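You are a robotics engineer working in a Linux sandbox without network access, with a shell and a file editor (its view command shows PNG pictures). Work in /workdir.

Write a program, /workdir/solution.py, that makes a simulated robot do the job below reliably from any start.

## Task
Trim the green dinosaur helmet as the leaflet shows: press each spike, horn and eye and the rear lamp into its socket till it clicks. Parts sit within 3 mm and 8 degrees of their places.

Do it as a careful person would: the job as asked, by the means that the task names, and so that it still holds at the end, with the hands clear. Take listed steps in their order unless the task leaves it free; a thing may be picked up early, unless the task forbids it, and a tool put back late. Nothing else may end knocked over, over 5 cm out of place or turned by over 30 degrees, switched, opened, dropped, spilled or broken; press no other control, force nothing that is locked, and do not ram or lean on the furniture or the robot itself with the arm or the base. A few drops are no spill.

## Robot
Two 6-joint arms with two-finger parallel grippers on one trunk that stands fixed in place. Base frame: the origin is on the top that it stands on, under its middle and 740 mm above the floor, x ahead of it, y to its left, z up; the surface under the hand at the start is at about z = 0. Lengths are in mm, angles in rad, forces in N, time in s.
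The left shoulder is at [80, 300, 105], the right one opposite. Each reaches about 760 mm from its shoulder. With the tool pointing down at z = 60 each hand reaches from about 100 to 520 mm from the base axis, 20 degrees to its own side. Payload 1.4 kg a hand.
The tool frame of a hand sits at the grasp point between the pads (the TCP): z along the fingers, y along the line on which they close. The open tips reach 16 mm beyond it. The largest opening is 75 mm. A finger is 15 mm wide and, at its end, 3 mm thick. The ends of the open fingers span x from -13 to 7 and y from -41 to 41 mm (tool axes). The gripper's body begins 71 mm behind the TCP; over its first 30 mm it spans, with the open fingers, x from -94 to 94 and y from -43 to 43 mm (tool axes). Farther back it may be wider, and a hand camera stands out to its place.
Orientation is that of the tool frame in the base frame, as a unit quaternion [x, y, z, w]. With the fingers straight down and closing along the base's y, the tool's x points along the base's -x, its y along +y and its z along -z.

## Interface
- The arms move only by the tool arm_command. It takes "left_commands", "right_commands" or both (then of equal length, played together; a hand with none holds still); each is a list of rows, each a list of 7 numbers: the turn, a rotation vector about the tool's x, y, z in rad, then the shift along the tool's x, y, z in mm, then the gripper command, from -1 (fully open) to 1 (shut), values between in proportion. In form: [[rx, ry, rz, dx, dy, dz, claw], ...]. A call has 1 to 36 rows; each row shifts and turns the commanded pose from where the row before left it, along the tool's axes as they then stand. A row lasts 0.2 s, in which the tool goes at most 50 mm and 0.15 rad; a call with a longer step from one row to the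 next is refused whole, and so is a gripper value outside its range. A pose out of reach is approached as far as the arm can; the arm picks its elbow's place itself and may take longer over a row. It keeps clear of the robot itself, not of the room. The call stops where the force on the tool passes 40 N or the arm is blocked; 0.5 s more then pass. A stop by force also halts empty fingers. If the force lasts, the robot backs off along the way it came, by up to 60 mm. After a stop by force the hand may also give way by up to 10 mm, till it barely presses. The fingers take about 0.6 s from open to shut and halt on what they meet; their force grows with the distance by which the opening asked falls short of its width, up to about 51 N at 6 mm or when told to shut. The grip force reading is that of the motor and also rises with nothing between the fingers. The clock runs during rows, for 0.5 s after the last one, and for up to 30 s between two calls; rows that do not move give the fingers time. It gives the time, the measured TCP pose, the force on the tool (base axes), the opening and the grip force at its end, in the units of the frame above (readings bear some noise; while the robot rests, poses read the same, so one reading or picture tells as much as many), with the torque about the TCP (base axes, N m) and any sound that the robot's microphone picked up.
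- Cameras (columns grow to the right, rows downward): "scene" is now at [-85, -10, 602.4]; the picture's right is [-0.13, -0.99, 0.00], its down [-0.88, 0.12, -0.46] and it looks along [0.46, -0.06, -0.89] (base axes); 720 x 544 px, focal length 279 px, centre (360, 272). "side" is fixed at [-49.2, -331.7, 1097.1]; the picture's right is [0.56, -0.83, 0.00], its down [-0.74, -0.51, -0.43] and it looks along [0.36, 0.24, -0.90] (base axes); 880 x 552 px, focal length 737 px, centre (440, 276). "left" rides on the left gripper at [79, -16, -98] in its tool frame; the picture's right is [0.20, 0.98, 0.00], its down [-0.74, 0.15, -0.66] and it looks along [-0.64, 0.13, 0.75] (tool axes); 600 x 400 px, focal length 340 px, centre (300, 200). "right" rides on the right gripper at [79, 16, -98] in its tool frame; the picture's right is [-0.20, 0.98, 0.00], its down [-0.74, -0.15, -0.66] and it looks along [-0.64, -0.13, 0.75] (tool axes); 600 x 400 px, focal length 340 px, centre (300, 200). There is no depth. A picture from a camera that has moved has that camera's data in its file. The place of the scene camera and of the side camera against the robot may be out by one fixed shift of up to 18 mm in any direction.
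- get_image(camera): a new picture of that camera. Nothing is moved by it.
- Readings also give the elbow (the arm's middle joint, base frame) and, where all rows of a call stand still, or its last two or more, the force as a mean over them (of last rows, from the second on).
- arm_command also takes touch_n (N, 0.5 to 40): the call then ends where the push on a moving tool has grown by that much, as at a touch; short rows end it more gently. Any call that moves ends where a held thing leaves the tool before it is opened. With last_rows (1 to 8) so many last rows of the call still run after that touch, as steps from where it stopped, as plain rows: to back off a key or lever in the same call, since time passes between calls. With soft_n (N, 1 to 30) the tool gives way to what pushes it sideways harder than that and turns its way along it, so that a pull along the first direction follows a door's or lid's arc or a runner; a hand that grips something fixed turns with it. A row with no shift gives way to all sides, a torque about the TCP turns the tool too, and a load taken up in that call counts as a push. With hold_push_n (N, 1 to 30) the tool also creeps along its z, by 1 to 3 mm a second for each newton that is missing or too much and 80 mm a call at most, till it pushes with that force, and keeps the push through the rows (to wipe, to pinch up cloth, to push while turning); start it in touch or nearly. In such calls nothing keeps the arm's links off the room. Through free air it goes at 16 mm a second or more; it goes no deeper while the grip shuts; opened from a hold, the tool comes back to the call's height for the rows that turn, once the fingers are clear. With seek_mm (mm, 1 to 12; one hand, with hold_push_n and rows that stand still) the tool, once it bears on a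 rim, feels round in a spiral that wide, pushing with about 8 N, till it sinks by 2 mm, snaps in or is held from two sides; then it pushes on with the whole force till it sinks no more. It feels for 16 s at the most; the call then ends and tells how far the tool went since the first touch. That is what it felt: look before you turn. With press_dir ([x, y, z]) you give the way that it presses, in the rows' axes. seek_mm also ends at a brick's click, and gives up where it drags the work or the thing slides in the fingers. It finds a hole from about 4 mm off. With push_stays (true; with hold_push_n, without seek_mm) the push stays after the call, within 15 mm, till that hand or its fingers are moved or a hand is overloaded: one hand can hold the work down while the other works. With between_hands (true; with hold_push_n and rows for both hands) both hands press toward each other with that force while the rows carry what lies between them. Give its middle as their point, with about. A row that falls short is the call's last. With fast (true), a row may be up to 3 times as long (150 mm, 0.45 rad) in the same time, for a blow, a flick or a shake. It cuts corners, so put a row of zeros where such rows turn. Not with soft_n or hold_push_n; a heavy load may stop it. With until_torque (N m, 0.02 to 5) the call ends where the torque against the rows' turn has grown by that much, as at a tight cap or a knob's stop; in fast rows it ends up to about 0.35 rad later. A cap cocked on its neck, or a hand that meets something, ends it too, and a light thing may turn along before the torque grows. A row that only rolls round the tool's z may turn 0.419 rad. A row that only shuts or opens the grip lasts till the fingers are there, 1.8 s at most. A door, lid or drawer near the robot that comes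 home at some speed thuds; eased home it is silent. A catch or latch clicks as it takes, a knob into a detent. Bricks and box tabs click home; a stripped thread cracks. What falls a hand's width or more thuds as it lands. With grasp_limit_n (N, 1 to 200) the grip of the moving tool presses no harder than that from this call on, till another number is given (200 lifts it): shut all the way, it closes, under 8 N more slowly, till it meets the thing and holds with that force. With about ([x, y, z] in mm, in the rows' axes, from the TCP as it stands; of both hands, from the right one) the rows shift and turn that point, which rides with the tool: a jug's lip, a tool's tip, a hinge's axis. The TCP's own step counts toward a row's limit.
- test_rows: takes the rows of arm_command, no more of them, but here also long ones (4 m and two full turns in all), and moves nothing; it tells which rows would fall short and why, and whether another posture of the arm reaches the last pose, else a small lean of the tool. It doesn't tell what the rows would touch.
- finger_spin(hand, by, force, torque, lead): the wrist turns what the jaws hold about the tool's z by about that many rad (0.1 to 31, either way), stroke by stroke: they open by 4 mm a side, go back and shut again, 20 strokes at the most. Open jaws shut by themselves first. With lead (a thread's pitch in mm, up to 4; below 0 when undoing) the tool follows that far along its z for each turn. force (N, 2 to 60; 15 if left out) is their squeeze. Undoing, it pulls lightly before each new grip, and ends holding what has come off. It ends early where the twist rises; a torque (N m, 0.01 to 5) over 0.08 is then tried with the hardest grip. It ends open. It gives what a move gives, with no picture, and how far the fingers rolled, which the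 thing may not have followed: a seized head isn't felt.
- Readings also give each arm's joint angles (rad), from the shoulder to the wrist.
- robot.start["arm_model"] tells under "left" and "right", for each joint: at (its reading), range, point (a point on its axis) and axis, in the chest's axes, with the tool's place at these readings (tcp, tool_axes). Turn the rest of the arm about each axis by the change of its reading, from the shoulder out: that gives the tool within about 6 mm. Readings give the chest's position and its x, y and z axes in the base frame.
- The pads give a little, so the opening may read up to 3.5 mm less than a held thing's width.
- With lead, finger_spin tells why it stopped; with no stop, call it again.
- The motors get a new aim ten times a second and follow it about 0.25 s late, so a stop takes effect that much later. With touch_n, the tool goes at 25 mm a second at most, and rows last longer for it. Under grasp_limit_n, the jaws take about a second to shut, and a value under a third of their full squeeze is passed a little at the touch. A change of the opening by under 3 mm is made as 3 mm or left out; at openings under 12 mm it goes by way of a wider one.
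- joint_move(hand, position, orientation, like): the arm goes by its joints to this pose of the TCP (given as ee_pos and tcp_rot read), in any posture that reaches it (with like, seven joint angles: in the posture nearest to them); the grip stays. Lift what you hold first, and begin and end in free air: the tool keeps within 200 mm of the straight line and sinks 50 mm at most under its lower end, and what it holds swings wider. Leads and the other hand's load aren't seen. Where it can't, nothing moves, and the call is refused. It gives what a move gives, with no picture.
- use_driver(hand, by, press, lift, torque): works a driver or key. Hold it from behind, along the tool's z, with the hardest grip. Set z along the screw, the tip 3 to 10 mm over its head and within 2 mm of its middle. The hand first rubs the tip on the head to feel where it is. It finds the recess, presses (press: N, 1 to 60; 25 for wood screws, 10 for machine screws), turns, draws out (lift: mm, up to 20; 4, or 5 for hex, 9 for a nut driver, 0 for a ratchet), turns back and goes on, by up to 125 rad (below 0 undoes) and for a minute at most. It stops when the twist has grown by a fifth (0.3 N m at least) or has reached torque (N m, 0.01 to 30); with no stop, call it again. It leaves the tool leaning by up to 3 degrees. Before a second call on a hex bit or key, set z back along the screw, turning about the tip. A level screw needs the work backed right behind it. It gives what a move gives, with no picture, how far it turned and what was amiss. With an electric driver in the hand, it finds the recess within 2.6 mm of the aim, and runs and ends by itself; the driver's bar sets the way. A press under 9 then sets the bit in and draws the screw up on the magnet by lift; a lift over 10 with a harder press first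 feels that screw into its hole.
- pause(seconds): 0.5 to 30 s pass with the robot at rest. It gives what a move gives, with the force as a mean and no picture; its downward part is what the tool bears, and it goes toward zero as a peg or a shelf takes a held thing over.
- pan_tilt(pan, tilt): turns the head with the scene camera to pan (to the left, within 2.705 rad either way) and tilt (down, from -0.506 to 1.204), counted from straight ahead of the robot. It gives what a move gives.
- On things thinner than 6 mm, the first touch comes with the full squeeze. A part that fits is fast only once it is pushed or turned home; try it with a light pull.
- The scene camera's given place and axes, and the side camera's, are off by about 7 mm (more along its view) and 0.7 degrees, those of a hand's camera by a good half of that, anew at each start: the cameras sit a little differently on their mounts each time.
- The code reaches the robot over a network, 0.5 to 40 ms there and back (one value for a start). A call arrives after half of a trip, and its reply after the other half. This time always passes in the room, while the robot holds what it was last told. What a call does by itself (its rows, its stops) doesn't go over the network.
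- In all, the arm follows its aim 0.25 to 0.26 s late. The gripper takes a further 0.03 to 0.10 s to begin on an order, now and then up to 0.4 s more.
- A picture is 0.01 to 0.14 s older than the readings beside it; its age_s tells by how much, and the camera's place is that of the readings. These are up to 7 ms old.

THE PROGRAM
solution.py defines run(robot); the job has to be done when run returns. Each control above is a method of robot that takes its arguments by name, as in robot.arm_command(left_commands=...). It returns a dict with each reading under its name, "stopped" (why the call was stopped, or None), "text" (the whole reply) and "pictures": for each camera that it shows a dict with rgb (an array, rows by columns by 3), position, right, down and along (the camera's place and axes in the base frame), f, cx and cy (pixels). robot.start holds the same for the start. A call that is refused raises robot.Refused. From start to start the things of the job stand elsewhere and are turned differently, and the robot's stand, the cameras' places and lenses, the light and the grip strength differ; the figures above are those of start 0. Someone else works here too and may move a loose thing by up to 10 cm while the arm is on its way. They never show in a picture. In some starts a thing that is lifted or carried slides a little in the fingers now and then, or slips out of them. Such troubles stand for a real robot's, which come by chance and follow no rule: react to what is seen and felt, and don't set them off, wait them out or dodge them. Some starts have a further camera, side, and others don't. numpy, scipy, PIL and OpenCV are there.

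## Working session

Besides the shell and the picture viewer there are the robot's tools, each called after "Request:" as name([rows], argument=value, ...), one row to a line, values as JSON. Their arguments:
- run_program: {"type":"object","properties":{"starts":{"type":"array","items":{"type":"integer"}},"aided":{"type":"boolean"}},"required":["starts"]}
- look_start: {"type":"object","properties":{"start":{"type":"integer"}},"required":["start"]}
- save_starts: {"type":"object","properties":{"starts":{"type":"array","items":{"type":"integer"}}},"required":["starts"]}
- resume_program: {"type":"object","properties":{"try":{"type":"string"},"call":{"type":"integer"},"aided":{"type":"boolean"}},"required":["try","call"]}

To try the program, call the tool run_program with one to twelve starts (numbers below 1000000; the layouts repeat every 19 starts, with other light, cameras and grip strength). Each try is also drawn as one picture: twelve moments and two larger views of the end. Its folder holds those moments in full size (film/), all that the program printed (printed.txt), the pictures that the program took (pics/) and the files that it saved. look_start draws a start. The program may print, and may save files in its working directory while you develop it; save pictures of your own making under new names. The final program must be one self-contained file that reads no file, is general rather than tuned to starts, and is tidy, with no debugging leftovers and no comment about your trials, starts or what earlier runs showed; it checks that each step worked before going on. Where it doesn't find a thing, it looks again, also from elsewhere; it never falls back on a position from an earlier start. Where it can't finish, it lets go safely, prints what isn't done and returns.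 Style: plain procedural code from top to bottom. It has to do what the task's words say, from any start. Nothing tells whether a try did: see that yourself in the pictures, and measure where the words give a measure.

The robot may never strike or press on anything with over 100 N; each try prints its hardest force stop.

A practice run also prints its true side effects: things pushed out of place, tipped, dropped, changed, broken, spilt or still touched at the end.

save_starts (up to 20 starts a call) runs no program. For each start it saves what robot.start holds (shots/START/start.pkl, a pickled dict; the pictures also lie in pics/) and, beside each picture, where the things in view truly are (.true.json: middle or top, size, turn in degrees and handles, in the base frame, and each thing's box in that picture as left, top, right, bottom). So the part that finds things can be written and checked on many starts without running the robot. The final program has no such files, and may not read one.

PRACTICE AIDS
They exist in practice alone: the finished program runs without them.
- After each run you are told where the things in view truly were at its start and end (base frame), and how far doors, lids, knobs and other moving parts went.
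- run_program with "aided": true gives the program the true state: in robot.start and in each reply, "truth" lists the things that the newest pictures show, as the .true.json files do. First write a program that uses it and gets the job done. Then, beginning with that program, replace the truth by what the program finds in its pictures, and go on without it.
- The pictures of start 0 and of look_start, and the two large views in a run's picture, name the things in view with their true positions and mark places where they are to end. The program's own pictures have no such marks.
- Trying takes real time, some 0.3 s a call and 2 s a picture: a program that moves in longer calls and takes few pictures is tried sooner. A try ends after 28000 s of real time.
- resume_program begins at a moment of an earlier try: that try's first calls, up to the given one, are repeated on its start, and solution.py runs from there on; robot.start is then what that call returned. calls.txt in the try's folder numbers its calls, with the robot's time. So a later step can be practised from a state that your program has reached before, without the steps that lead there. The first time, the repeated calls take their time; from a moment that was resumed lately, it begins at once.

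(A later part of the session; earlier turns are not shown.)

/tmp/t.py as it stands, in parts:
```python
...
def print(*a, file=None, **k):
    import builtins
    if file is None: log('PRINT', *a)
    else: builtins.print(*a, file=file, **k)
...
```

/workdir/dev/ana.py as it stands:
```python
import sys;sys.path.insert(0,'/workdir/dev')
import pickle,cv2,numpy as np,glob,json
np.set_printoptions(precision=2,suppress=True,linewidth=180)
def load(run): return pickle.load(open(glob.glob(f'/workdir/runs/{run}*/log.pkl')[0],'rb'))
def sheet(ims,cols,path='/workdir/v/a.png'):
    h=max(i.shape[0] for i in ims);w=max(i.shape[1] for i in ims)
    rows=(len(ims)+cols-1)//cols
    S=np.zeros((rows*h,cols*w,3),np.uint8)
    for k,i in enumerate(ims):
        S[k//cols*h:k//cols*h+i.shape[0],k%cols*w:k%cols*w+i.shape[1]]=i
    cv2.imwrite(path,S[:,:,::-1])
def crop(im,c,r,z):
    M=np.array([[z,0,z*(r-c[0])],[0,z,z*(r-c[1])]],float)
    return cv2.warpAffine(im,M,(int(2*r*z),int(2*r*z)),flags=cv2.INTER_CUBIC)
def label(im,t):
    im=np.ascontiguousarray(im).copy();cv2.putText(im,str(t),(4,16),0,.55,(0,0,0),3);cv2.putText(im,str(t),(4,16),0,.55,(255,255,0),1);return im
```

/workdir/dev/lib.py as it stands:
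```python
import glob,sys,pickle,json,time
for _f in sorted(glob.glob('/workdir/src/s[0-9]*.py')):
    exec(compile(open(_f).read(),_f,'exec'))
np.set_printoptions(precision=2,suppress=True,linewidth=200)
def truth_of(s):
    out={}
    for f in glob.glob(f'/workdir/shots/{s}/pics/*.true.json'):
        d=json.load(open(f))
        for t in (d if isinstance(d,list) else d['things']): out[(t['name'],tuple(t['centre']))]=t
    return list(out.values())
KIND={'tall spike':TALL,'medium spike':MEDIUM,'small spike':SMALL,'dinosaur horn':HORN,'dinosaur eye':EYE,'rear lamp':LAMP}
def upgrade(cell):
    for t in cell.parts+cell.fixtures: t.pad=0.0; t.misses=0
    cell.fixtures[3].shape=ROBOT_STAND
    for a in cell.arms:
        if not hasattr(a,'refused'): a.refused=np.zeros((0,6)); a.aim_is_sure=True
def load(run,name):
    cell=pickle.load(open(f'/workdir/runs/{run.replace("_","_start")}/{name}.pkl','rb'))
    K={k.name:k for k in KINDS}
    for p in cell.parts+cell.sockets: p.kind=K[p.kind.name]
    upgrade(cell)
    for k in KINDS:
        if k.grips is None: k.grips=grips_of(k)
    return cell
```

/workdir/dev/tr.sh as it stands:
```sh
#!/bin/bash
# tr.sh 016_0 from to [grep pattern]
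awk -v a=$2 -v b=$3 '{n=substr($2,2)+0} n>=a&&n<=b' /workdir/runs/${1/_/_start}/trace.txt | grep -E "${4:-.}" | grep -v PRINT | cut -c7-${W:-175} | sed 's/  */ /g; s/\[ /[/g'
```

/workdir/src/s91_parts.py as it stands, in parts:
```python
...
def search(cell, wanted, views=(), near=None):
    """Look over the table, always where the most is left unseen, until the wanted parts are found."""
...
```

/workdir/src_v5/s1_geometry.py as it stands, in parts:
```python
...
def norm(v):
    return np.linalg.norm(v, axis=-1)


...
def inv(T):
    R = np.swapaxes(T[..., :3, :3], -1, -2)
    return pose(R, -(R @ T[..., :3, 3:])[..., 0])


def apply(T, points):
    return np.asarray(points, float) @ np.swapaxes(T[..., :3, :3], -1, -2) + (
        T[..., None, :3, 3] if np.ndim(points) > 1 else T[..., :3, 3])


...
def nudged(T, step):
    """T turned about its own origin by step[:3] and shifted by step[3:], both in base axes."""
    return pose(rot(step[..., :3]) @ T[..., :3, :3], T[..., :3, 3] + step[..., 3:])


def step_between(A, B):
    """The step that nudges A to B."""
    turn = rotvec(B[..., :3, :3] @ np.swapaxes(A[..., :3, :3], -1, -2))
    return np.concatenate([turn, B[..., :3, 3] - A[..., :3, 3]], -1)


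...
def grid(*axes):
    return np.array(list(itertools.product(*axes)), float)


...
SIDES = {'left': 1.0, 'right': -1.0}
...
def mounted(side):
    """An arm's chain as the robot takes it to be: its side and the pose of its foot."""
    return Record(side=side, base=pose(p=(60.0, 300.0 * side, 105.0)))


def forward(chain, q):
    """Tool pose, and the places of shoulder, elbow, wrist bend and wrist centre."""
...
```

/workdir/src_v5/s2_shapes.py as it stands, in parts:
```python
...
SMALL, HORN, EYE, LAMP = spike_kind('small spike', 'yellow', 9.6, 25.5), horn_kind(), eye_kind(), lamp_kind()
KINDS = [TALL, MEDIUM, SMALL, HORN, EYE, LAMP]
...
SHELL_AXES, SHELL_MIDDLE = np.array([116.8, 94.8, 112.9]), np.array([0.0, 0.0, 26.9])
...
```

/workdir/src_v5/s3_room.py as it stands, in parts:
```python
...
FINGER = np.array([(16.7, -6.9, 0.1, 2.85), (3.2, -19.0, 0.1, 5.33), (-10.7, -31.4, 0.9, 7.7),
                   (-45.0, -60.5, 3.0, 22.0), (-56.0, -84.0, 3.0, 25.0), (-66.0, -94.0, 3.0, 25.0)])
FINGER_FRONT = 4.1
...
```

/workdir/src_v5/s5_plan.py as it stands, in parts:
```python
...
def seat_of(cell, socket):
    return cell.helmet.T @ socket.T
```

View /workdir/runs/026_start21/film.png

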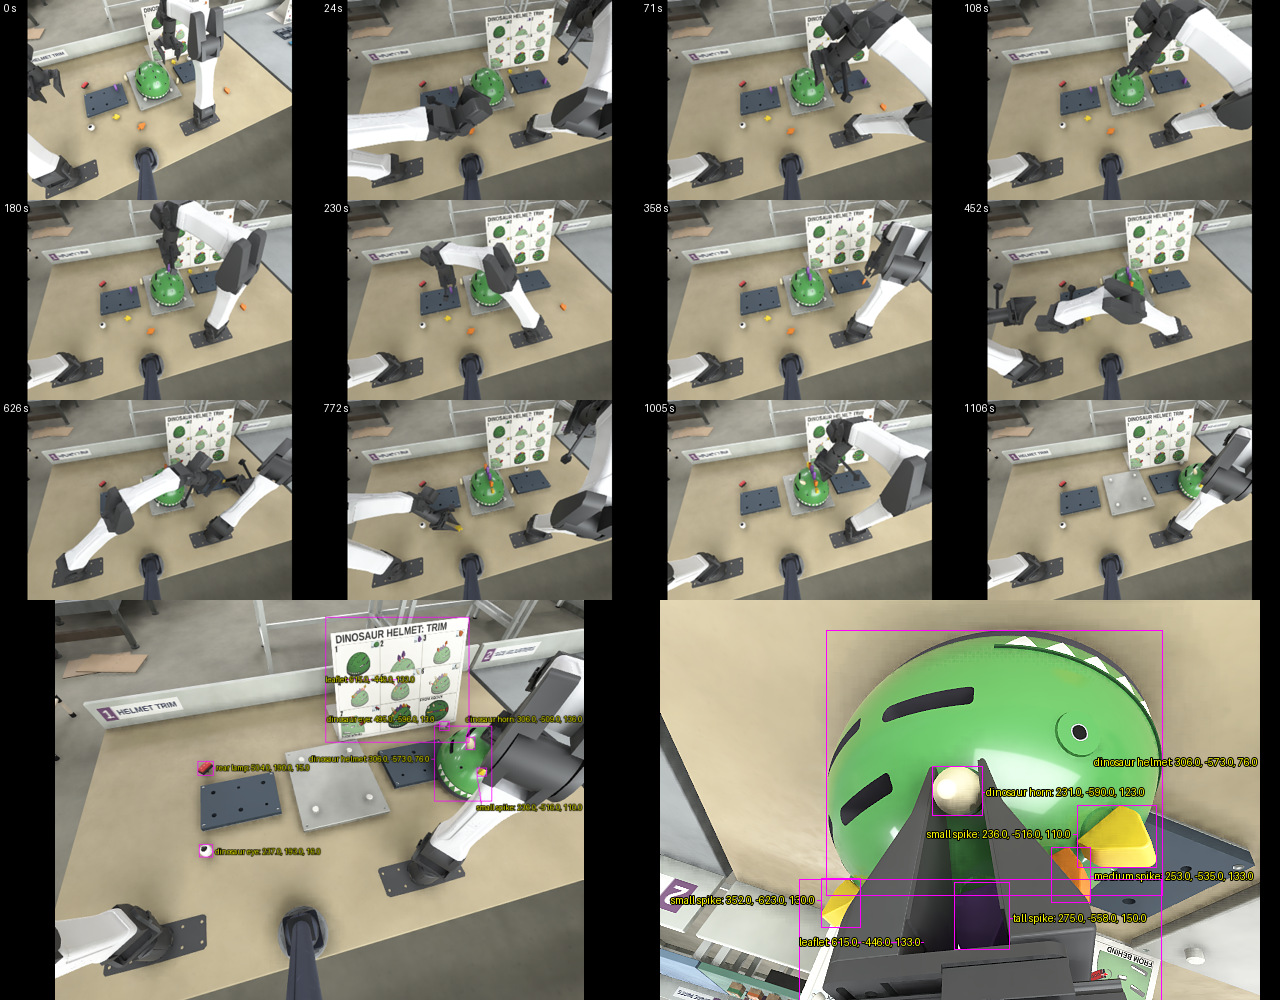

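```bash
cd /workdir; W=150 dev/tr.sh 026_21 646 700 | grep -vE "anchor|second" | head -60; grep -c "HEARD" runs/026_start21/trace.txt; grep HEARD runs/026_start21/trace.txt | cut -c1-80
```

```text
#646 held 0.72/39 w17.7 change [-0.5 0.3 -0.1][-0.0 -0.1 -0.6] vs plan [-0.5 0.3 -0.1][0.3 -0.1 -1.4] ov173
#646 DELIVER horn right w19 p-10 c0.0 ->S 0.9 [322.7 -217.0 122.4]
#650 held 0.85/38 w17.7 change [0.2 -0.0 0.1][0.1 0.1 -0.2] vs plan [-0.3 0.3 -0.0][0.3 -0.0 -1.6] ov174
#650 watch 3.2
#653 held 0.73/38 w17.7 change [-1.1 0.4 -0.1][-0.2 -0.1 1.2] vs plan [-1.4 0.7 -0.2][0.1 -0.2 -0.4] ov175
#656 held 0.85/38 w17.7 change [-0.3 -0.2 -0.1][0.3 0.2 -1.2] vs plan [-0.4 0.3 -0.0][0.4 0.0 -1.6] ov177
#660 settle 3 0.8
#662 push F 9.3 side 2.5 depth -1.2 side 1.0 turn 0.3 w17.7 
#663 held 0.87/38 w17.7 change [-0.3 0.2 -0.0][-0.0 -0.0 -0.0] vs plan [-0.3 0.3 -0.0][0.4 -0.0 -1.6] ov179
#664 TAP from [0.0 0.0 4.0] read [3.0 -0.8 -1.9] seen [3.0 -1.0 -2.0] -
#665 push F 16.6 side 1.8 depth -2.0 side 1.8 turn 0.3 w17.7 
#666 held 0.87/38 w17.7 change [-0.1 0.0 -0.0][-0.0 0.0 0.0] vs plan [-0.4 0.3 -0.1][0.4 0.0 -1.6] ov181
#667 more from [-0.0 0.0 4.0] read [4.9 -0.4 -3.8] seen [2.3 -0.9 -0.5] W
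#670 held 0.83/38 w17.7 change [-0.5 0.1 -0.0][-0.1 -0.0 0.1] vs plan [-0.4 0.2 -0.1][0.3 -0.0 -1.5] ov183
#675 settle 4 1.0
#677 push F 3.2 side 0.7 depth -7.8 side 0.8 turn 0.4 w17.7 
#678 held 0.80/38 w17.7 change [0.1 0.5 -0.0][0.0 -0.0 0.1] vs plan [-0.4 0.6 -0.1][0.3 -0.0 -1.5] ov185
#679 TAP from [-0.9 0.4 3.7] read [-0.4 1.6 -10.6] seen [0.4 -0.1 -11.4] -
#680 push F 11.5 side 1.7 depth -0.8 side 0.3 turn 0.1 w17.7 
#681 held 0.82/39 w17.7 change [-0.0 -0.1 0.0][0.0 0.0 -0.0] vs plan [-0.5 0.5 -0.1][0.3 -0.0 -1.5] ov187
#682 more from [-1.0 0.3 3.6] read [-0.2 1.5 -11.5] seen [0.2 -0.1 -11.7] -
#683 push F 15.6 side 0.9 depth -0.8 side 0.3 turn 0.2 w17.7 
#684 push F 19.4 side 1.4 depth -1.1 side 0.6 turn 0.2 w17.7 
#685 push F 23.9 side 1.0 depth -0.7 side 0.1 turn 0.1 w17.4 
#686 push F 25.1 side 1.2 depth -1.5 side 1.1 turn 0.3 w17.4 
#687 push F 28.3 side 0.8 depth -0.9 side 0.2 turn 0.2 w17.4 
#687 SETBACK the horn did not click
#688 DELIVER horn right w19 p-10 c0.0 ->S 3.0 [322.7 -217.0 122.4]
#691 HEARD ['heard: snap']
#694 held 0.81/38 w17.7 change [0.1 0.1 0.0][-0.0 -0.0 0.0] vs plan [-0.4 0.6 -0.0][0.3 -0.1 -1.5] ov190
#694 watch 3.4
#697 held 0.80/38 w17.7 change [0.0 0.1 0.0][0.0 0.0 -0.0] vs plan [-0.4 0.7 -0.0][0.3 -0.0 -1.5] ov192
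#698 SETBACK the hole is not to be seen
#699 DELIVER horn right w19 p-10 c0.0 ->S 10.2 [322.7 -217.0 122.4]
9
  196 #111 HEARD ['heard: snap']
  258 #163 HEARD ['heard: snap']
  388 #241 HEARD ['heard: snap']
  523 #352 HEARD ['heard: snap']
  685 #455 HEARD ['heard: snap']
  849 #571 HEARD ['heard: snap']
  918 #622 HEARD ['heard: snap']
 1005 #691 HEARD ['heard: snap']
 1044 #715 HEARD ['heard: pop']
```

```bash
cd /workdir; sed -n '686,693p' runs/026_start21/calls.txt; cat dev/sn.py; cd dev; python sn.py 026_21 683 693 | cut -c1-200; cd ..; for a in "28 910 935" "28 936 965" "34 826 851" "34 1162 1187" "36 956 981"; do set -- $a; echo == $a; W=130 dev/tr.sh 026_$1 $2 $3 | grep -E "push|TAP|more|HEARD"; done
```

```text
686 992.4 s arm_command
687 993.5 s arm_command
688 994.6 s arm_command
689 997.6 s test_rows
690 1003.3 s arm_command
691 1004.6 s arm_command
692 1004.6 s test_rows
693 1005.7 s arm_command
# sn.py 016_5 from to : the sends between these calls
import sys,pickle,numpy as np
np.set_printoptions(precision=1,suppress=True,linewidth=200,floatmode='fixed')
S=pickle.load(open('/workdir/runs/'+sys.argv[1].replace('_','_start')+'/sends.pkl','rb'))
for n,a,f1,f2,q0,a0,aims,q,F,M in S:
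    if int(sys.argv[2])<=n<=int(sys.argv[3]): print(n,a[0],f1,f2,len(aims),'q',np.degrees(q),'aim-q',np.degrees(aims[-1]-q),'F',np.array(F))
683 r _ press 3 q [  9.0  -7.2 109.8  59.9  67.5 -42.6] aim-q [ 1.0  2.6  1.7 -4.4 -3.4 -0.4] F [-4.7 -7.8 12.7]
684 r _ press 3 q [  9.1  -7.1 109.9  59.7  67.3 -42.5] aim-q [ 1.3  3.1  2.0 -5.5 -4.3 -0.5] F [ -6.6 -10.7  14.8]
685 r _ press 3 q [  9.1  -7.0 109.9  59.6  67.3 -42.4] aim-q [ 1.6  3.6  2.5 -6.8 -5.4 -0.5] F [ -7.0 -12.2  19.3]
686 r _ press 3 q [  9.1  -6.6 109.9  59.6  67.3 -42.4] aim-q [ 2.0  3.9  2.9 -8.2 -6.5 -0.5] F [ -7.6 -12.8  20.2]
687 r _ press 3 q [  9.2  -6.5 110.0  59.4  67.2 -42.4] aim-q [ 2.3  4.4  3.3 -9.5 -7.4 -0.5] F [ -7.7 -14.8  22.9]
688 r seat ease 3 q [  9.0  -7.2 109.8  59.9  67.6 -42.2] aim-q [-0.1  0.7 -0.1  0.1 -0.4 -0.6] F [-0.7 -0.6  3.3]
690 l travel follow 26 q [-36.1 -21.3  88.4  56.2  89.5  -1.4] aim-q [-0.4 -0.9  1.2 -0.7  0.1 -0.4] F [0.7 1.1 1.3]
691 r travel follow 4 q [  5.5  -8.8 105.7  69.0  67.0 -45.5] aim-q [-1.2 -0.9 -1.9  0.4 -0.7 -1.8] F [ 0.4  0.1 -5.3]
693 r travel follow 3 q [  4.8  -8.4 106.5  67.7  67.5 -48.0] aim-q [-0.5  0.4 -0.6 -0.4 -1.4 -0.7] F [-0.4 -0.7 -2.1]
== 28 910 935
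#925 push F 0.1 side 1.3 depth -5.9 side 0.9 turn 0.9 w25.0 
#927 TAP from [-0.0 -0.0 4.0] read [0.8 -0.1 -8.8] seen [-0.3 0.3 -7.9] -
#928 push F 9.8 side 0.8 depth -1.5 side 0.4 turn 0.1 w25.0 
#930 more from [0.1 -0.1 3.9] read [1.2 -0.5 -10.5] seen [-0.3 0.3 -9.1] -
#931 push F 15.6 side 0.2 depth -0.7 side 0.4 turn 0.2 w25.0 
#932 push F 18.3 side 0.3 depth -0.9 side 1.2 turn 0.3 w25.0 
#933 push F 21.6 side 0.5 depth -0.5 side 0.2 turn 0.0 w25.0 
#934 push F 25.6 side 0.6 depth -0.3 side 0.4 turn 0.2 w25.0 
#935 push F 30.4 side 0.6 depth -0.2 side 0.2 turn 0.0 w25.0 
== 28 936 965
#955 push F 2.3 side 1.2 depth -6.1 side 1.0 turn 0.5 w25.0 
#957 TAP from [-0.0 -0.0 4.0] read [0.3 -0.6 -9.8] seen [-0.3 -0.1 -8.7] -
#958 push F 14.0 side 1.5 depth -1.2 side 1.1 turn 0.4 w25.0 
#960 more from [0.3 -0.1 4.0] read [-0.4 -1.4 -11.0] seen [-0.4 -0.0 -8.9] -
#961 push F 18.8 side 0.8 depth -0.8 side 0.7 turn 0.3 w25.0 
#962 push F 20.1 side 2.5 depth -0.5 side 0.4 turn 0.1 w25.0 
#963 push F 25.0 side 1.1 depth -0.3 side 0.3 turn 0.1 w25.0 
#964 push F 28.0 side 0.9 depth -0.2 side 0.2 turn 0.0 w25.0 
#965 push F 33.8 side 2.2 depth -0.4 side 0.3 turn 0.1 w25.0 
== 34 826 851
#841 push F 0.4 side 1.1 depth -6.6 side 1.1 turn 0.6 w25.0 
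#843 TAP from [0.0 -0.0 4.0] read [0.8 -0.8 -9.8] seen [0.0 -0.8 -9.9] W
#844 push F 12.0 side 1.1 depth -0.7 side 0.5 turn 0.5 w25.0 
#846 more from [-0.2 0.0 4.1] read [0.3 -0.4 -10.4] seen [-0.0 -0.9 -10.2] W
#847 push F 18.6 side 2.2 depth -0.3 side 0.4 turn 0.1 w25.0 
#848 push F 22.1 side 0.7 depth -0.4 side 0.4 turn 0.1 w25.0 
#849 push F 25.0 side 1.8 depth -0.0 side 0.4 turn 0.2 w25.0 
#850 push F 29.4 side 0.7 depth -0.3 side 0.3 turn 0.2 w25.0 
#851 push F 34.4 side 2.0 depth -0.4 side 0.2 turn 0.1 w25.0 
== 34 1162 1187
#1177 push F 2.7 side 1.1 depth -5.7 side 1.5 turn 0.3 w25.0 
#1179 TAP from [0.0 0.0 4.0] read [-1.0 -0.1 -9.4] seen [0.6 -0.2 -9.3] W
#1180 push F 12.1 side 1.9 depth -0.7 side 0.5 turn 0.5 w25.0 
#1182 more from [0.0 0.0 4.0] read [-1.3 -0.3 -10.1] seen [0.8 -0.1 -9.3] W
#1183 push F 17.6 side 1.3 depth -0.5 side 0.4 turn 0.1 w25.0 
#1184 push F 20.5 side 2.9 depth -0.3 side 0.4 turn 0.2 w25.0 
#1185 push F 24.3 side 2.6 depth -0.4 side 0.3 turn 0.1 w25.0 
#1186 push F 30.4 side 2.5 depth -0.5 side 0.3 turn 0.1 w25.0 
#1187 push F 33.3 side 1.8 depth -0.3 side 0.2 turn 0.3 w25.0 
== 36 956 981
#971 push F 1.7 side 0.1 depth -8.4 side 1.3 turn 0.9 w25.0 
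#973 TAP from [-0.0 0.0 4.0] read [-1.1 0.8 -10.6] seen [-0.7 0.0 -10.1] -
#974 push F 11.3 side 0.6 depth -2.1 side 0.2 turn 0.6 w25.0 
#976 more from [-0.1 0.2 4.1] read [-1.5 0.7 -12.7] seen [-0.6 0.0 -10.6] -
#977 push F 14.4 side 0.0 depth -0.5 side 0.1 turn 0.1 w25.0 
#978 push F 18.0 side 0.3 depth -1.7 side 1.1 turn 0.2 w25.0 
#979 push F 21.4 side 1.0 depth -0.4 side 0.1 turn 0.1 w25.0 
#980 push F 25.5 side 0.4 depth -0.3 side 0.3 turn 0.1 w25.0 
#981 push F 30.4 side 0.2 depth -0.8 side 0.4 turn 0.2 w25.0 
```

```bash
cd /workdir; W=160 dev/tr.sh 026_34 815 851 | grep -vE "push"; W=160 dev/tr.sh 026_34 1150 1187 | grep -vE "push|anchor"; cat dev/ov.py
```

```text
#815 examine eye 0.86 [263.0 33.7 10.5] ov199
#815 inspect eye [263.0 33.7 10.5] tilt 1 moved [-2.0 0.1 -0.6]
#815 PICK eye right w27 p-20 c0.0 ->S 1.2 [283.0 -264.4 91.7]
#820 anchor blue 0.82/186 hand [-0.5 -0.4 -0.1][2.9 -1.3 0.8] thing 
#820 anchor white 0.91/91 hand [0.0 -0.0 -0.0][-0.0 -0.0 -0.3] thing [0.4 0.2 0.1][1.6 1.5 0.4] ov200
#822 anchor blue 0.77/182 hand [-0.2 0.1 -0.0][-0.0 0.1 0.4] thing 
#822 anchor white 0.84/112 hand [0.1 0.0 0.0][-0.0 0.0 -0.3] thing [-0.3 -0.1 0.1][0.1 -0.1 0.3] ov201
#823 settle 1 1.0
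#826 held 0.88/97 w25.0 change [-0.7 -0.5 -0.3][0.6 0.1 -2.0] vs plan [-0.7 -0.3 -0.3][1.5 0.1 -2.4] ov202
#826 DELIVER eye right w27 p-20 c0.0 ->S 1.9 [283.0 -264.4 91.7]
#831 anchor green 0.63/294 hand [-0.0 -0.2 0.9][-0.2 -4.9 2.3] thing 
#831 held 0.89/98 w25.0 change [-0.2 -0.5 -0.1][0.2 0.2 -0.5] vs plan [-0.9 -0.8 -0.4][1.7 0.2 -2.9] ov203
#831 watch 3.1
#834 anchor green 0.62/313 hand [-0.0 -0.1 0.0][0.2 0.1 -0.1] thing 
#834 held 0.89/98 w25.0 change [-0.0 -0.0 -0.0][-0.0 0.0 -0.0] vs plan [-0.9 -0.8 -0.4][1.6 0.2 -2.9] ov204
#835 anchor green 0.63/346 hand [-0.1 -0.3 0.9][-1.3 -1.8 2.3] thing 
#835 second 0.80/35 [0.8 -0.2 0.7][1.2 0.3 -1.8] ov205
#837 anchor green 0.65/316 hand [-0.0 -0.0 -0.1][-1.5 -0.5 1.9] thing 
#837 held 0.87/98 w25.0 change [1.1 0.1 0.5][-0.1 -0.2 0.4] vs plan [-0.8 -0.5 -0.2][1.5 0.0 -2.5] ov206
#838 anchor green 0.66/348 hand [0.1 0.0 0.0][0.1 -0.2 -0.1] thing 
#838 second 0.82/35 [0.4 -0.9 -0.6][1.2 0.4 -1.0] ov207
#839 settle 1 1.1
#842 anchor green 0.66/322 hand [-0.2 -0.1 -0.4][-2.0 0.0 1.0] thing 
#842 held 0.87/97 w25.0 change [0.4 0.7 -0.2][-0.1 0.1 -0.1] vs plan [-0.8 -0.8 -0.3][1.5 0.1 -2.6] ov208
#843 anchor green 0.66/327 hand [-0.0 0.1 -0.3][-0.3 1.2 0.0] thing 
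#843 second 0.80/23 [0.2 0.5 0.5][1.6 0.5 -1.4] ov209
#843 TAP from [0.0 -0.0 4.0] read [0.8 -0.8 -9.8] seen [0.0 -0.8 -9.9] W
#845 anchor green 0.65/323 hand [-0.2 0.0 -0.4][-2.1 -0.7 1.1] thing 
#845 held 0.87/97 w25.0 change [0.2 -0.7 -0.1][0.0 0.0 -0.0] vs plan [-0.8 -0.8 -0.4][1.5 0.1 -2.6] ov210
#846 anchor green 0.66/330 hand [0.0 -0.0 0.1][-0.2 -0.6 0.1] thing 
#846 second 0.79/24 [0.2 0.5 0.4][1.7 0.5 -1.5] ov211
#846 more from [-0.2 0.0 4.1] read [0.3 -0.4 -10.4] seen [-0.0 -0.9 -10.2] W
#851 SETBACK the eye did not click
#1150 examine eye 0.90 [314.3 -613.4 11.2] ov274
#1150 inspect eye [314.3 -613.4 11.2] tilt 1 moved [1.4 1.8 -9.1]
#1150 PICK eye right w27 p15 c0.0 ->S 1.2 [286.5 -173.8 94.4]
#1159 settle 4 4.0
#1162 held 0.76/79 w25.0 change [0.1 0.3 -0.0][-1.8 0.2 0.3] vs plan [0.1 -0.0 -0.0][-3.1 0.2 -2.5] ov277
#1162 DELIVER eye right w27 p15 c0.0 ->S 3.8 [286.5 -173.8 94.4]
#1166 held 0.80/78 w25.0 change [0.0 -0.6 -0.0][-0.3 -0.1 0.1] vs plan [0.2 -0.6 -0.0][-3.3 0.1 -2.4] ov278
#1166 watch 2.1
#1169 held 0.80/80 w25.0 change [0.0 -0.1 -0.1][0.0 -0.0 -0.0] vs plan [0.2 -0.7 -0.1][-3.3 0.1 -2.4] ov279
#1170 second 0.75/40 [0.1 -0.3 0.4][1.0 0.3 -0.6] ov280
#1172 held 0.81/78 w25.0 change [-0.1 -0.0 0.0][-0.0 -0.1 -0.1] vs plan [0.4 -1.1 -0.1][-3.4 0.0 -2.5] ov281
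#1173 second 0.74/41 [-0.1 0.4 -0.5][0.7 0.2 -0.6] ov282
#1175 settle 2 0.6
#1178 held 0.79/78 w25.0 change [0.3 -0.1 -0.0][0.1 0.0 0.0] vs plan [0.3 -0.7 -0.1][-3.2 0.0 -2.5] ov283
#1179 second 0.77/35 [0.4 0.2 0.6][1.3 0.5 -0.3] ov284
#1179 TAP from [0.0 0.0 4.0] read [-1.0 -0.1 -9.4] seen [0.6 -0.2 -9.3] W
#1181 held 0.80/78 w25.0 change [0.3 0.2 0.0][-0.1 0.0 -0.0] vs plan [0.3 -1.2 -0.1][-3.3 0.1 -2.6] ov285
#1182 second 0.76/35 [0.4 0.3 0.5][1.3 0.4 -0.3] ov286
#1182 more from [0.0 0.0 4.0] read [-1.3 -0.3 -10.1] seen [0.8 -0.1 -9.3] W
#1187 SETBACK the eye did not click
import sys;sys.path.insert(0,'/workdir/dev')
from ana import *
# usage: ov.py run_dir n1 n2 ... [full]
d=glob.glob(f'/workdir/runs/{sys.argv[1]}*')[0] if '_' not in sys.argv[1] else '/workdir/runs/'+sys.argv[1].replace('_','_start');ims=[];full='full' in sys.argv
for n in sys.argv[2:]:
    if n=='full': continue
    if '_' in n: d='/workdir/runs/'+n.replace('_','_start');continue
    f=glob.glob(f'{d}/ov/{int(n):03d}_*')[0];im=cv2.imread(f)[:,:,::-1]
    ims.append(label(im if full else im[60:360,150:450],n))
sheet(ims,2 if full else 4)
```

```bash
cd /workdir; python - <<'E'
import cv2,glob,numpy as np
ims=[]
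for run,n in (('34',211),('34',286),('34',210),('34',285)):
    f=glob.glob(f'runs/026_start{run}/ov/{n:03d}_*')[0]; im=cv2.imread(f)
    m=(im[...,0]>200)&(im[...,2]>200)&(im[...,1]<120)
    ims.append(im)
cv2.imwrite('v/a.png',np.vstack([np.hstack(ims[:2]),np.hstack(ims[2:])]))
E
ls runs/026_start34/pics | wc -l
```

```text
830
```

View /workdir/v/a.png

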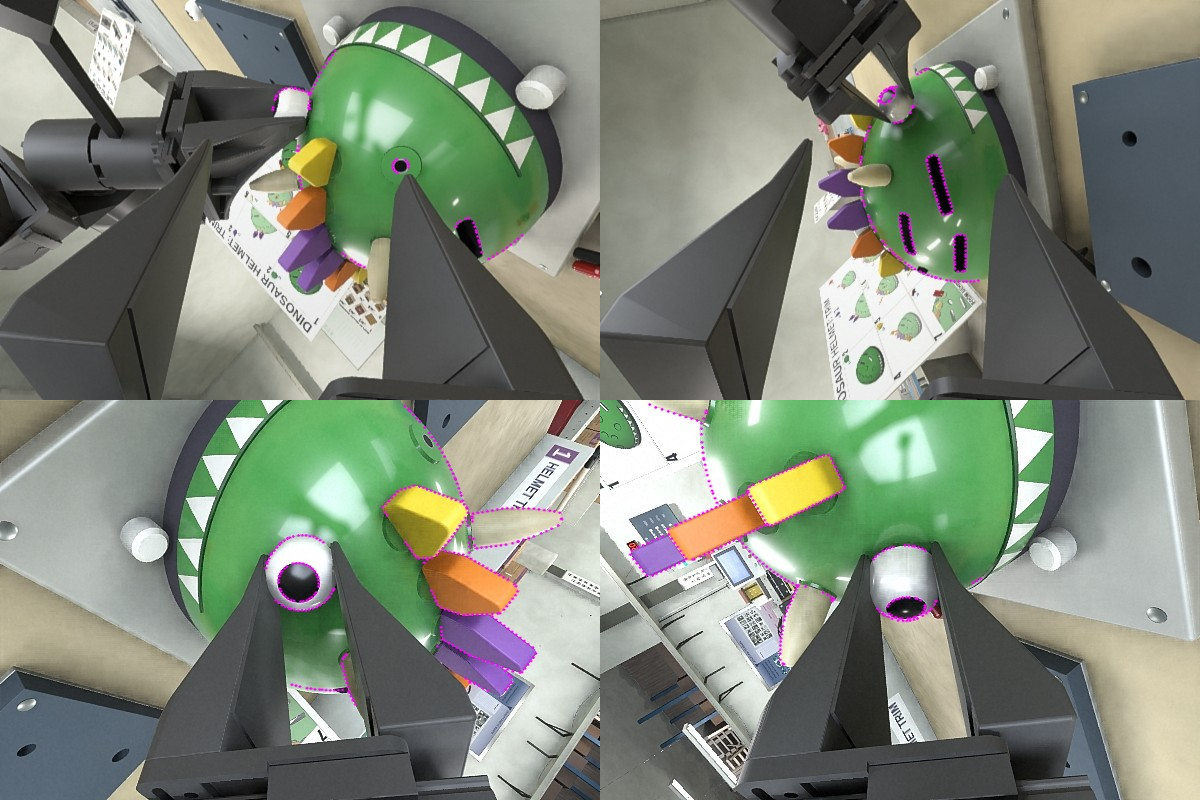

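```bash
cd /workdir/dev; cat > k1.py <<'E'
from lib import *
import re,os
rows=[]
for d in sorted(glob.glob('/workdir/runs/026_start*'))+sorted(glob.glob('/workdir/runs/018_start*')):
    run=os.path.basename(d).replace('_start','_'); L=open(d+'/trace.txt').read().split('\n')
    idx=[i for i,l in enumerate(L) if ' DELIVER ' in l or ' PICK ' in l or 'SETDOWN' in l]+[len(L)]
    for a,b in zip(idx,idx[1:]):
        if ' DELIVER ' not in L[a] or '->S' not in L[a]: continue
        blk=L[a:b]; n=re.search(r'#(\d+)',L[a])[1]
        push=[l for l in blk if ' push ' in l]; click=any('snap' in l for l in blk); no=any('did not click' in l for l in blk)
        if not(click or no): continue
        cell=load(run,'c'+n); arm=[x for x in cell.arms if x.held is not None]
        if not arm: continue
        arm=arm[0]; kind=[k for k in KINDS if k.name==arm.held.kind.name][0]
        held=[l for l in blk if ' held ' in l and 'vs plan' in l]
        v=np.array(re.search(r'vs plan \[(.*?)\]\[(.*?)\]',held[-1]).expand(r'\1 \2').split(),float); v[:3]=np.radians(v[:3])
        H=nudged(inv(kind.grips.T[arm.grip]),v)
        goal=np.array(re.search(r'\[(.*?)\]',L[a])[1].split(),float)
        S=min([s for s in cell.sockets],key=lambda s:norm(seat_of(cell,s)[:3,3]-goal))
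        w=arm.opening/2
        pts=np.vstack([grid(np.linspace(b_,FINGER_FRONT,5),(w+i_,w+o_,-w-i_,-w-o_),(z,)) for z,b_,i_,o_ in [FINGER[0],(FINGER[0]+FINGER[1])/2,FINGER[1],FINGER[2]]])
        P=apply(inv(H),pts); low=P[:,2].min()
        P0=apply(kind.grips.T[arm.grip],pts)[:,2].min()
        Q=apply(S.T,P)-SHELL_MIDDLE; gap=((norm(Q/SHELL_AXES)-1)*norm(Q)/norm(Q/SHELL_AXES)).min()
        F=max([float(re.search(r'F\s+(-?[\d.]+)',l)[1]) for l in push[-3:]] or [0])
        seen=[re.search(r'seen \[(.*?)\]',l)[1].split()[2] for l in blk if ' seen ' in l]
        rows.append((kind.name,low,f"{run} #{n} p{np.degrees(kind.grips.pitch[arm.grip]):.0f} plan {P0:.1f} low {low:.1f} gap {gap:.1f} F {F:.0f} z {seen[-1] if seen else ''} {'NO' if no else ''}"))
for k in KINDS:
    R=sorted([r for r in rows if r[0]==k.name],key=lambda r:r[1]); print(k.name,len(R))
    for r in (R if k is EYE else R[:12] if k is HORN else R[:3]+[r for r in R[3:] if 'NO' in r[2]]): print('  ',r[2])
E
OMP_NUM_THREADS=1 python k1.py
```

```text
tall spike 44
   026_28 #155 p35 plan 9.1 low 4.3 gap 6.7 F 20 z -11.6 
   026_29 #90 p20 plan 9.2 low 4.6 gap 7.1 F 20 z -12.5 
   018_24 #106 p20 plan 9.2 low 5.3 gap 7.9 F 19 z -12.3 
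medium spike 40
   018_19 #307 p25 plan 5.5 low 4.2 gap 6.7 F 16 z -10.7 
   018_32 #279 p45 plan 9.5 low 5.6 gap 8.2 F 21 z -10.3 
   018_20 #410 p25 plan 8.4 low 5.7 gap 8.2 F 16 z -12.4 
small spike 36
   026_46 #528 p45 plan 3.8 low 1.1 gap 3.7 F 15 z -10.3 
   018_32 #513 p55 plan 5.3 low 2.4 gap 5.1 F 19 z -10.5 
   026_49 #631 p45 plan 3.8 low 2.6 gap 5.2 F 16 z -10.1 
horn 39
   018_26 #751 p65 plan 0.0 low -2.7 gap 0.2 F 30 z -9.5 NO
   026_35 #620 p0 plan 0.8 low -1.9 gap 1.2 F 24 z -9.1 
   026_23 #685 p60 plan -0.1 low -1.5 gap 1.4 F 21 z -10.3 
   026_23 #659 p60 plan -0.1 low -1.5 gap 1.4 F 22 z -10.5 NO
   026_21 #646 p-10 plan 0.1 low -1.5 gap 1.4 F 28 z -11.7 NO
   026_21 #688 p-10 plan 0.1 low -1.4 gap 1.5 F 0 z  
   026_21 #598 p30 plan -1.5 low -1.3 gap 1.5 F 18 z -10.3 
   018_24 #632 p10 plan -0.2 low -1.3 gap 1.7 F 15 z -10.4 
   026_36 #910 p60 plan -0.1 low -1.2 gap 1.7 F 14 z -10.0 
   026_23 #773 p-30 plan -0.4 low -1.2 gap 1.7 F 18 z -10.7 
   026_35 #688 p60 plan -0.1 low -1.1 gap 1.7 F 19 z -10.5 
   018_24 #588 p40 plan 1.1 low -0.9 gap 2.1 F 23 z -11.1 
eye 45
   026_34 #1162 p15 plan -1.7 low -5.0 gap -1.4 F 33 z -9.3 NO
   026_28 #910 p-15 plan -1.1 low -4.9 gap -1.5 F 30 z -9.1 NO
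   026_34 #1224 p15 plan -1.7 low -4.9 gap -1.3 F 34 z -9.4 NO
   026_34 #1188 p15 plan -1.7 low -4.9 gap -1.3 F 30 z -10.4 NO
   026_28 #966 p-15 plan -1.1 low -4.8 gap -1.4 F 31 z -9.3 NO
   026_28 #936 p-15 plan -1.1 low -4.8 gap -1.4 F 34 z -8.9 NO
   026_34 #881 p-20 plan -1.3 low -4.5 gap -1.2 F 32 z -10.1 NO
   026_34 #826 p-20 plan -1.3 low -4.5 gap -1.2 F 34 z -10.2 NO
   026_34 #852 p-20 plan -1.3 low -4.4 gap -1.1 F 34 z -8.1 NO
   018_26 #964 p-15 plan -1.1 low -4.0 gap -0.7 F 22 z -12.4 
   018_24 #687 p-10 plan -0.9 low -3.4 gap -0.1 F 18 z -8.3 
   026_36 #982 p10 plan -1.2 low -3.0 gap 0.4 F 28 z -11.0 NO
   026_36 #956 p10 plan -1.2 low -3.0 gap 0.4 F 30 z -10.6 NO
   026_46 #817 p-25 plan -1.4 low -2.8 gap 0.5 F 15 z -10.9 
   026_36 #1012 p10 plan -1.2 low -2.8 gap 0.6 F 19 z -10.6 
   018_31 #964 p80 plan -0.3 low -2.6 gap 0.9 F 18 z -9.7 
   026_35 #771 p70 plan -1.7 low -2.2 gap 1.3 F 22 z -10.9 
   026_23 #899 p60 plan -1.1 low -2.0 gap 1.3 F 23 z -11.2 NO
   026_23 #966 p70 plan -0.8 low -1.9 gap 1.4 F 13 z -9.9 
   026_36 #1092 p80 plan -0.7 low -1.7 gap 2.0 F 12 z -10.9 NO
   018_31 #922 p10 plan -1.2 low -1.7 gap 1.7 F 17 z -10.9 
   018_20 #877 p-15 plan -1.1 low -1.6 gap 1.7 F 18 z -9.1 
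   026_37 #757 p-20 plan -1.3 low -1.5 gap 2.0 F 20 z -9.6 
   026_36 #1124 p80 plan -0.7 low -1.5 gap 2.1 F 12 z -11.2 NO
   018_24 #762 p65 plan -1.0 low -1.5 gap 2.1 F 17 z -10.4 
   018_32 #704 p30 plan 1.1 low -1.4 gap 2.1 F 28 z -11.2 NO
   018_32 #730 p30 plan 1.1 low -1.4 gap 2.1 F 25 z -11.1 
   026_34 #1360 p-45 plan -1.2 low -1.3 gap 2.1 F 18 z -12.3 
   018_19 #779 p-15 plan -1.1 low -1.2 gap 2.4 F 16 z -10.7 
   018_19 #737 p0 plan -0.2 low -1.1 gap 2.3 F 22 z -9.9 
   026_28 #839 p0 plan -0.2 low -0.8 gap 2.7 F 21 z -11.3 
   026_35 #981 p-45 plan -1.2 low -0.7 gap 2.5 F 18 z -10.4 
   026_34 #1285 p70 plan -0.8 low -0.6 gap 2.7 F 17 z -10.9 
   026_29 #954 p30 plan 1.1 low -0.5 gap 2.9 F 20 z -11.7 
   018_32 #863 p80 plan -0.7 low -0.4 gap 3.2 F 16 z -10.7 
   018_20 #790 p50 plan -1.1 low -0.2 gap 3.1 F 22 z -11.4 
   018_26 #873 p30 plan 1.1 low 0.0 gap 3.5 F 17 z -11.8 
   026_23 #820 p0 plan -0.2 low 0.2 gap 3.6 F 20 z -10.3 
   026_29 #901 p-35 plan 0.6 low 0.3 gap 3.5 F 16 z -11.0 
   026_33 #809 p75 plan -0.6 low 0.6 gap 3.9 F 18 z -11.8 
   026_46 #867 p30 plan 1.1 low 1.0 gap 4.4 F 21 z -11.9 
   026_36 #1182 p75 plan 2.3 low 1.2 gap 4.7 F 13 z -11.8 
   026_33 #859 p-35 plan 1.5 low 1.7 gap 5.1 F 19 z -11.2 
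   026_37 #689 p30 plan 1.1 low 3.0 gap 6.3 F 16 z -10.7 
   026_28 #1116 p-50 plan 1.1 low 3.4 gap 7.0 F 20 z -13.8 
lamp 14
   018_19 #845 p85 plan 2.1 low 0.6 gap 4.3 F 18 z -11.1 
   026_29 #1217 p85 plan 2.5 low 0.7 gap 3.9 F 16 z -11.2 
   018_20 #949 p85 plan 2.1 low 0.8 gap 4.4 F 19 z -10.0 
```

```bash
cd /workdir; for a in "23 676 722" "23 934 940" "36 1104 1117" "36 1140 1151" "37 880 898" "29 1258 1275" "46 786 800"; do set -- $a; echo == $a; W=200 dev/tr.sh 026_$1 $2 $3 | grep -E "push|STOP|HEARD|DELIV"; done; cd dev; python sn.py 026_36 1106 1117 | cut -c1-200
```

```text
== 23 676 722
#676 push F 13.1 side 4.5 depth -3.6 side 1.0 turn 0.4 w17.8 
#679 push F 17.8 side 5.1 depth -2.7 side 2.2 turn 0.7 w17.8 
#680 push F 19.5 side 2.2 depth -1.6 side 0.9 turn 0.3 w17.8 
#681 push F 22.5 side 1.8 depth -1.3 side 2.3 turn 0.3 w17.8 
#682 STOP stopped in row 3 (left hand): the arm was blocked (hand on something outside); the commanded pose is now the measured one
#682 push F 1.4 side 1.5 depth 8.1 side 5.4 turn 2.5 w17.8 
#684 push F 2.0 side 2.0 depth -0.4 side 0.7 turn 0.2 w17.8 
#685 DELIVER horn left w19 p60 c0.0 ->S 3.3 [323.4 -125.0 122.5]
#702 push F 3.4 side 0.3 depth -7.8 side 1.9 turn 0.7 w17.8 
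#705 push F 12.1 side 4.3 depth -2.2 side 2.4 turn 0.5 w17.8 
#708 push F 18.5 side 6.7 depth -2.6 side 1.5 turn 0.4 w17.8 
#709 HEARD ['heard: snap']
#709 push F 21.3 side 5.3 depth -2.0 side 1.4 turn 0.4 w17.8 CLICK
#710 HEARD ['heard: pop']
== 23 934 940
#934 push F 8.6 side 1.5 depth -2.8 side 0.5 turn 0.4 w25.1 
#936 push F 12.9 side 1.7 depth -3.0 side 2.2 turn 0.6 w25.1 
#937 push F 18.0 side 3.6 depth -1.4 side 0.8 turn 0.3 w25.1 
#938 push F 18.8 side 2.9 depth -2.1 side 1.2 turn 0.4 w25.1 
#939 push F 23.1 side 0.3 depth -1.7 side 1.3 turn 0.3 w25.1 
#940 STOP stopped in row 3 (left hand): the arm was blocked (hand on something outside); the commanded pose is now the measured one
#940 push F 1.8 side 1.1 depth 11.7 side 9.1 turn 3.6 w25.1 
#940 DELIVER eye left w27 p60 c0.0 ->T 6.3 [202.1 123.7 13.6]
== 36 1104 1117
#1106 push F 3.3 side 1.5 depth -10.4 side 1.1 turn 1.3 w25.0 
#1109 push F 9.3 side 3.4 depth -2.5 side 0.9 turn 0.4 w25.0 
#1112 STOP stopped in row 3 (left hand): the arm was blocked (hand on something outside); the commanded pose is now the measured one
#1112 push F 1.0 side 1.4 depth 5.4 side 1.1 turn 1.7 w25.0 
#1114 push F 4.4 side 1.0 depth -3.3 side 0.8 turn 0.9 w25.0 
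#1115 push F 7.1 side 0.9 depth -1.6 side 0.4 turn 0.3 w25.0 
#1116 push F 11.5 side 0.7 depth -1.7 side 0.2 turn 0.4 w25.0 
#1117 STOP stopped in row 3 (left hand): the arm was blocked (hand on something outside); the commanded pose is now the measured one
#1117 push F 0.6 side 0.5 depth 6.7 side 1.1 turn 1.8 w25.0 
== 36 1140 1151
#1140 push F 2.5 side 1.2 depth -8.6 side 1.5 turn 0.9 w25.0 
#1143 push F 7.6 side 1.4 depth -2.4 side 0.3 turn 0.6 w25.0 
#1146 STOP stopped in row 3 (left hand): the arm was blocked (hand on something outside); the commanded pose is now the measured one
#1146 push F 0.6 side 0.9 depth 5.8 side 1.7 turn 1.8 w25.0 
#1148 push F 2.8 side 1.5 depth -4.0 side 1.3 turn 1.0 w25.0 
#1149 push F 6.6 side 1.5 depth -1.8 side 0.3 turn 0.4 w25.0 
#1150 push F 12.0 side 1.1 depth -1.6 side 0.3 turn 0.3 w25.0 
#1151 STOP stopped in row 3 (left hand): the arm was blocked (hand on something outside); the commanded pose is now the measured one
#1151 push F 0.3 side 0.7 depth 7.0 side 1.3 turn 1.9 w25.0 
#1151 DELIVER eye left w27 p80 c0.0 ->T 6.0 [196.3 122.1 13.6]
== 37 880 898
#883 push F 2.1 side 1.5 depth -9.6 side 1.6 turn 0.7 w20.9 
#886 push F 9.0 side 0.7 depth -3.0 side 1.3 turn 0.5 w20.9 
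#889 push F 13.6 side 1.3 depth -2.9 side 1.0 turn 0.5 w20.9 
#890 HEARD ['heard: snap']
#890 STOP stopped in row 3 (left hand): the arm was blocked; the commanded pose is now the measured one
#890 push F 1.1 side 1.9 depth 6.7 side 3.2 turn 2.2 w20.9 CLICK
== 29 1258 1275
#1259 push F 4.6 side 2.0 depth -9.7 side 2.5 turn 0.9 w21.0 
#1262 push F 7.2 side 1.8 depth -3.3 side 1.1 turn 1.0 w21.0 
#1265 push F 12.7 side 3.4 depth -2.1 side 1.3 turn 0.6 w21.0 
#1266 push F 15.5 side 0.7 depth -2.6 side 0.3 turn 0.5 w21.0 
#1267 HEARD ['heard: snap']
#1267 STOP stopped in row 3 (left hand): the arm was blocked; the commanded pose is now the measured one
#1267 push F 2.5 side 1.3 depth 6.4 side 3.0 turn 2.1 w21.0 CLICK
== 46 786 800
#788 push F 4.3 side 1.7 depth -5.7 side 0.2 turn 0.3 w17.5 
#790 push F 9.0 side 0.4 depth -3.4 side 1.1 turn 0.3 w17.5 
#792 push F 14.4 side 2.0 depth -1.8 side 0.7 turn 0.3 w17.5 
#793 HEARD ['heard: snap']
#793 STOP stopped in row 3 (left hand): the arm was blocked; the commanded pose is now the measured one
#793 push F -1.3 side 0.5 depth 5.0 side 2.3 turn 1.8 w17.5 CLICK
1106 l _ press 3 q [ 67.5  18.5 106.5   4.0  90.4 -58.2] aim-q [-1.2 -0.0  0.3  2.1  1.0  0.1] F [-1.3 -1.7  3.0]
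1109 l _ press 3 q [ 67.2  18.5 106.9   3.3  90.5 -58.4] aim-q [-2.9  0.9  1.5  6.3  4.5 -0.0] F [-6.7 -1.8  7.1]
1112 l _ press 3 q [ 67.2  18.2 107.2   2.3  89.1 -58.2] aim-q [-4.8  2.4  2.5 11.9 10.5 -0.2] F [-1.1 -1.1 -0.6]
1114 l _ press 3 q [ 67.0  18.4 106.8   3.3  89.3 -58.2] aim-q [-1.3  0.7  0.4  2.8  2.8  0.1] F [-3.7 -2.0  1.7]
1115 l _ press 3 q [ 66.9  18.4 106.9   3.5  89.5 -58.3] aim-q [-2.4  1.5  1.2  5.8  5.7  0.2] F [-5.4 -2.7  3.8]
1116 l _ press 3 q [ 66.8  18.5 106.7   3.8  89.7 -58.4] aim-q [-3.6  2.2  2.2  8.6  8.6  0.2] F [-8.4 -5.2  5.9]
1117 l _ press 3 q [ 67.0  18.3 106.8   3.1  88.3 -58.1] aim-q [-5.0  3.2  3.0 12.4 13.1 -0.1] F [-0.7 -0.4 -0.1]
```

```bash
cd /workdir/dev; cat > k2.py <<'E'
from lib import *
import re,os
R=[]
for d in sorted(glob.glob('/workdir/runs/026_start*'))+sorted(glob.glob('/workdir/runs/018_start*')):
    S=pickle.load(open(d+'/sends.pkl','rb')); txt=open(d+'/trace.txt').read()
    blocked={int(n) for n in re.findall(r'#(\d+) STOP[^\n]*blocked',txt)}
    for n,a,f1,f2,q0,a0,aims,q,F,M in S:
        if f2!='press': continue
        ch=mounted(SIDES[a]); qq=q0 if n in blocked else q
        out=[]
        for aim in aims[-2:]:
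            s=step_between(forward(ch,qq)[0],forward(ch,aim)[0]); out+=[norm(s[3:]),np.degrees(norm(s[:3])),np.degrees(abs(aim-qq).max())]
        R.append((out[3],n in blocked,os.path.basename(d),n,np.array(out),norm(F)))
R.sort(key=lambda r:-r[0])
for r in R[:34]: print(r[1:])
print([ (r[1:]) for r in R[34:] if r[1]])
E
OMP_NUM_THREADS=1 python k2.py
```

```text
(True, '026_start23', 940, array([172.42,  35.38,  19.13, 180.05,  37.11,  20.07]), np.float64(2.1118712081942874))
(True, '026_start23', 682, array([152.28,  31.36,  21.38, 160.88,  33.15,  22.59]), np.float64(2.071231517720798))
(True, '018_start19', 717, array([151.31,  32.52,  20.53, 160.71,  34.75,  21.92]), np.float64(2.870540018881465))
(True, '018_start31', 987, array([148.23,  29.28,  14.43, 157.79,  31.32,  15.45]), np.float64(3.945883931389772))
(False, '026_start23', 939, array([148.87,  30.14,  16.29, 156.84,  31.9 ,  17.24]), np.float64(23.11211803362037))
(True, '018_start32', 839, array([146.06,  29.96,  17.79, 153.39,  31.58,  18.8 ]), np.float64(2.0420577856662137))
(True, '026_start29', 1267, array([136.65,  29.28,  13.26, 145.44,  31.3 ,  14.14]), np.float64(2.7910571473905725))
(True, '018_start32', 909, array([127.97,  24.9 ,  12.43, 137.76,  26.96,  13.51]), np.float64(1.8894443627691184))
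(False, '026_start23', 681, array([126.31,  25.97,  17.72, 135.01,  27.77,  18.94]), np.float64(22.596459899727655))
(False, '026_start23', 938, array([126.26,  25.15,  13.62, 134.56,  26.92,  14.57]), np.float64(19.02787429010398))
(False, '018_start19', 716, array([122.14,  25.83,  16.34, 132.03,  28.06,  17.74]), np.float64(16.527250225007183))
(True, '018_start32', 589, array([121.8 ,  25.73,  16.09, 131.4 ,  27.92,  17.42]), np.float64(1.2569805089976536))
(False, '018_start32', 838, array([123.48,  25.02,  14.76, 131.11,  26.68,  15.77]), np.float64(20.824264692900925))
(False, '026_start23', 1069, array([120.85,  27.71,  14.48, 128.77,  29.63,  15.28]), np.float64(23.01933969513461))
(False, '018_start31', 986, array([118.8 ,  23.14,  11.36, 128.74,  25.19,  12.38]), np.float64(18.031916148873364))
(True, '026_start37', 890, array([116.77,  23.8 ,  11.71, 126.44,  25.84,  12.6 ]), np.float64(2.16794833886788))
(True, '018_start26', 1084, array([116.4 ,  24.22,  11.66, 125.98,  26.26,  12.53]), np.float64(1.2041594578792296))
(False, '018_start31', 1055, array([116.04,  26.17,  12.78, 123.56,  28.  ,  13.52]), np.float64(20.38970328376556))
(False, '026_start36', 1295, array([113.43,  26.99,  12.67, 120.64,  28.82,  13.53]), np.float64(17.51884699402332))
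(False, '026_start34', 1563, array([111.02,  22.9 ,  11.52, 120.55,  24.9 ,  12.41]), np.float64(17.618456232031228))
(True, '026_start36', 1151, array([109.91,  21.48,  10.57, 120.1 ,  23.54,  11.61]), np.float64(0.754983443527075))
(True, '026_start36', 1117, array([109.36,  21.44,  10.69, 119.51,  23.5 ,  11.73]), np.float64(0.812403840463596))
(True, '026_start46', 793, array([110.37,  25.95,  17.26, 118.8 ,  28.08,  18.58]), np.float64(1.374772708486752))
(False, '026_start29', 1266, array([109.43,  23.22,  10.61, 118.64,  25.25,  11.5 ]), np.float64(15.54445238662334))
(False, '018_start26', 578, array([109.55,  27.58,  18.6 , 116.59,  29.54,  19.89]), np.float64(18.44695096757185))
(False, '026_start34', 702, array([109.27,  28.39,  19.4 , 116.31,  30.4 ,  20.73]), np.float64(20.627408950229302))
(False, '018_start24', 565, array([105.99,  26.88,  18.21, 112.87,  28.79,  19.45]), np.float64(19.20442657305862))
(False, '026_start21', 571, array([105.55,  27.09,  17.82, 112.27,  29.01,  19.06]), np.float64(17.323105957073633))
(False, '018_start31', 698, array([105.29,  26.34,  17.2 , 112.1 ,  28.23,  18.39]), np.float64(17.858331389018403))
(False, '026_start23', 937, array([102.9 ,  20.15,  10.8 , 111.51,  21.94,  11.75]), np.float64(18.34502657397912))
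(False, '026_start35', 1134, array([102.81,  22.09,  10.34, 111.47,  24.03,  11.17]), np.float64(16.510299815569674))
(False, '018_start19', 256, array([104.7 ,  25.51,  14.99, 111.38,  27.31,  16.03]), np.float64(20.316003544004417))
(False, '018_start30', 503, array([104.5 ,  27.26,  18.9 , 111.37,  29.17,  20.16]), np.float64(19.018675032714558))
(False, '026_start23', 709, array([102.1 ,  20.97,  14.64, 110.98,  22.79,  15.87]), np.float64(21.912097115520456))
[(True, '026_start36', 1146, array([ 91.42,  17.06,   8.37, 106.93,  20.17,   9.94]), np.float64(1.077032961426901)), (True, '026_start36', 1112, array([ 91.07,  17.3 ,   9.41, 106.55,  20.41,  10.98]), np.float64(1.6673332000533068))]
```

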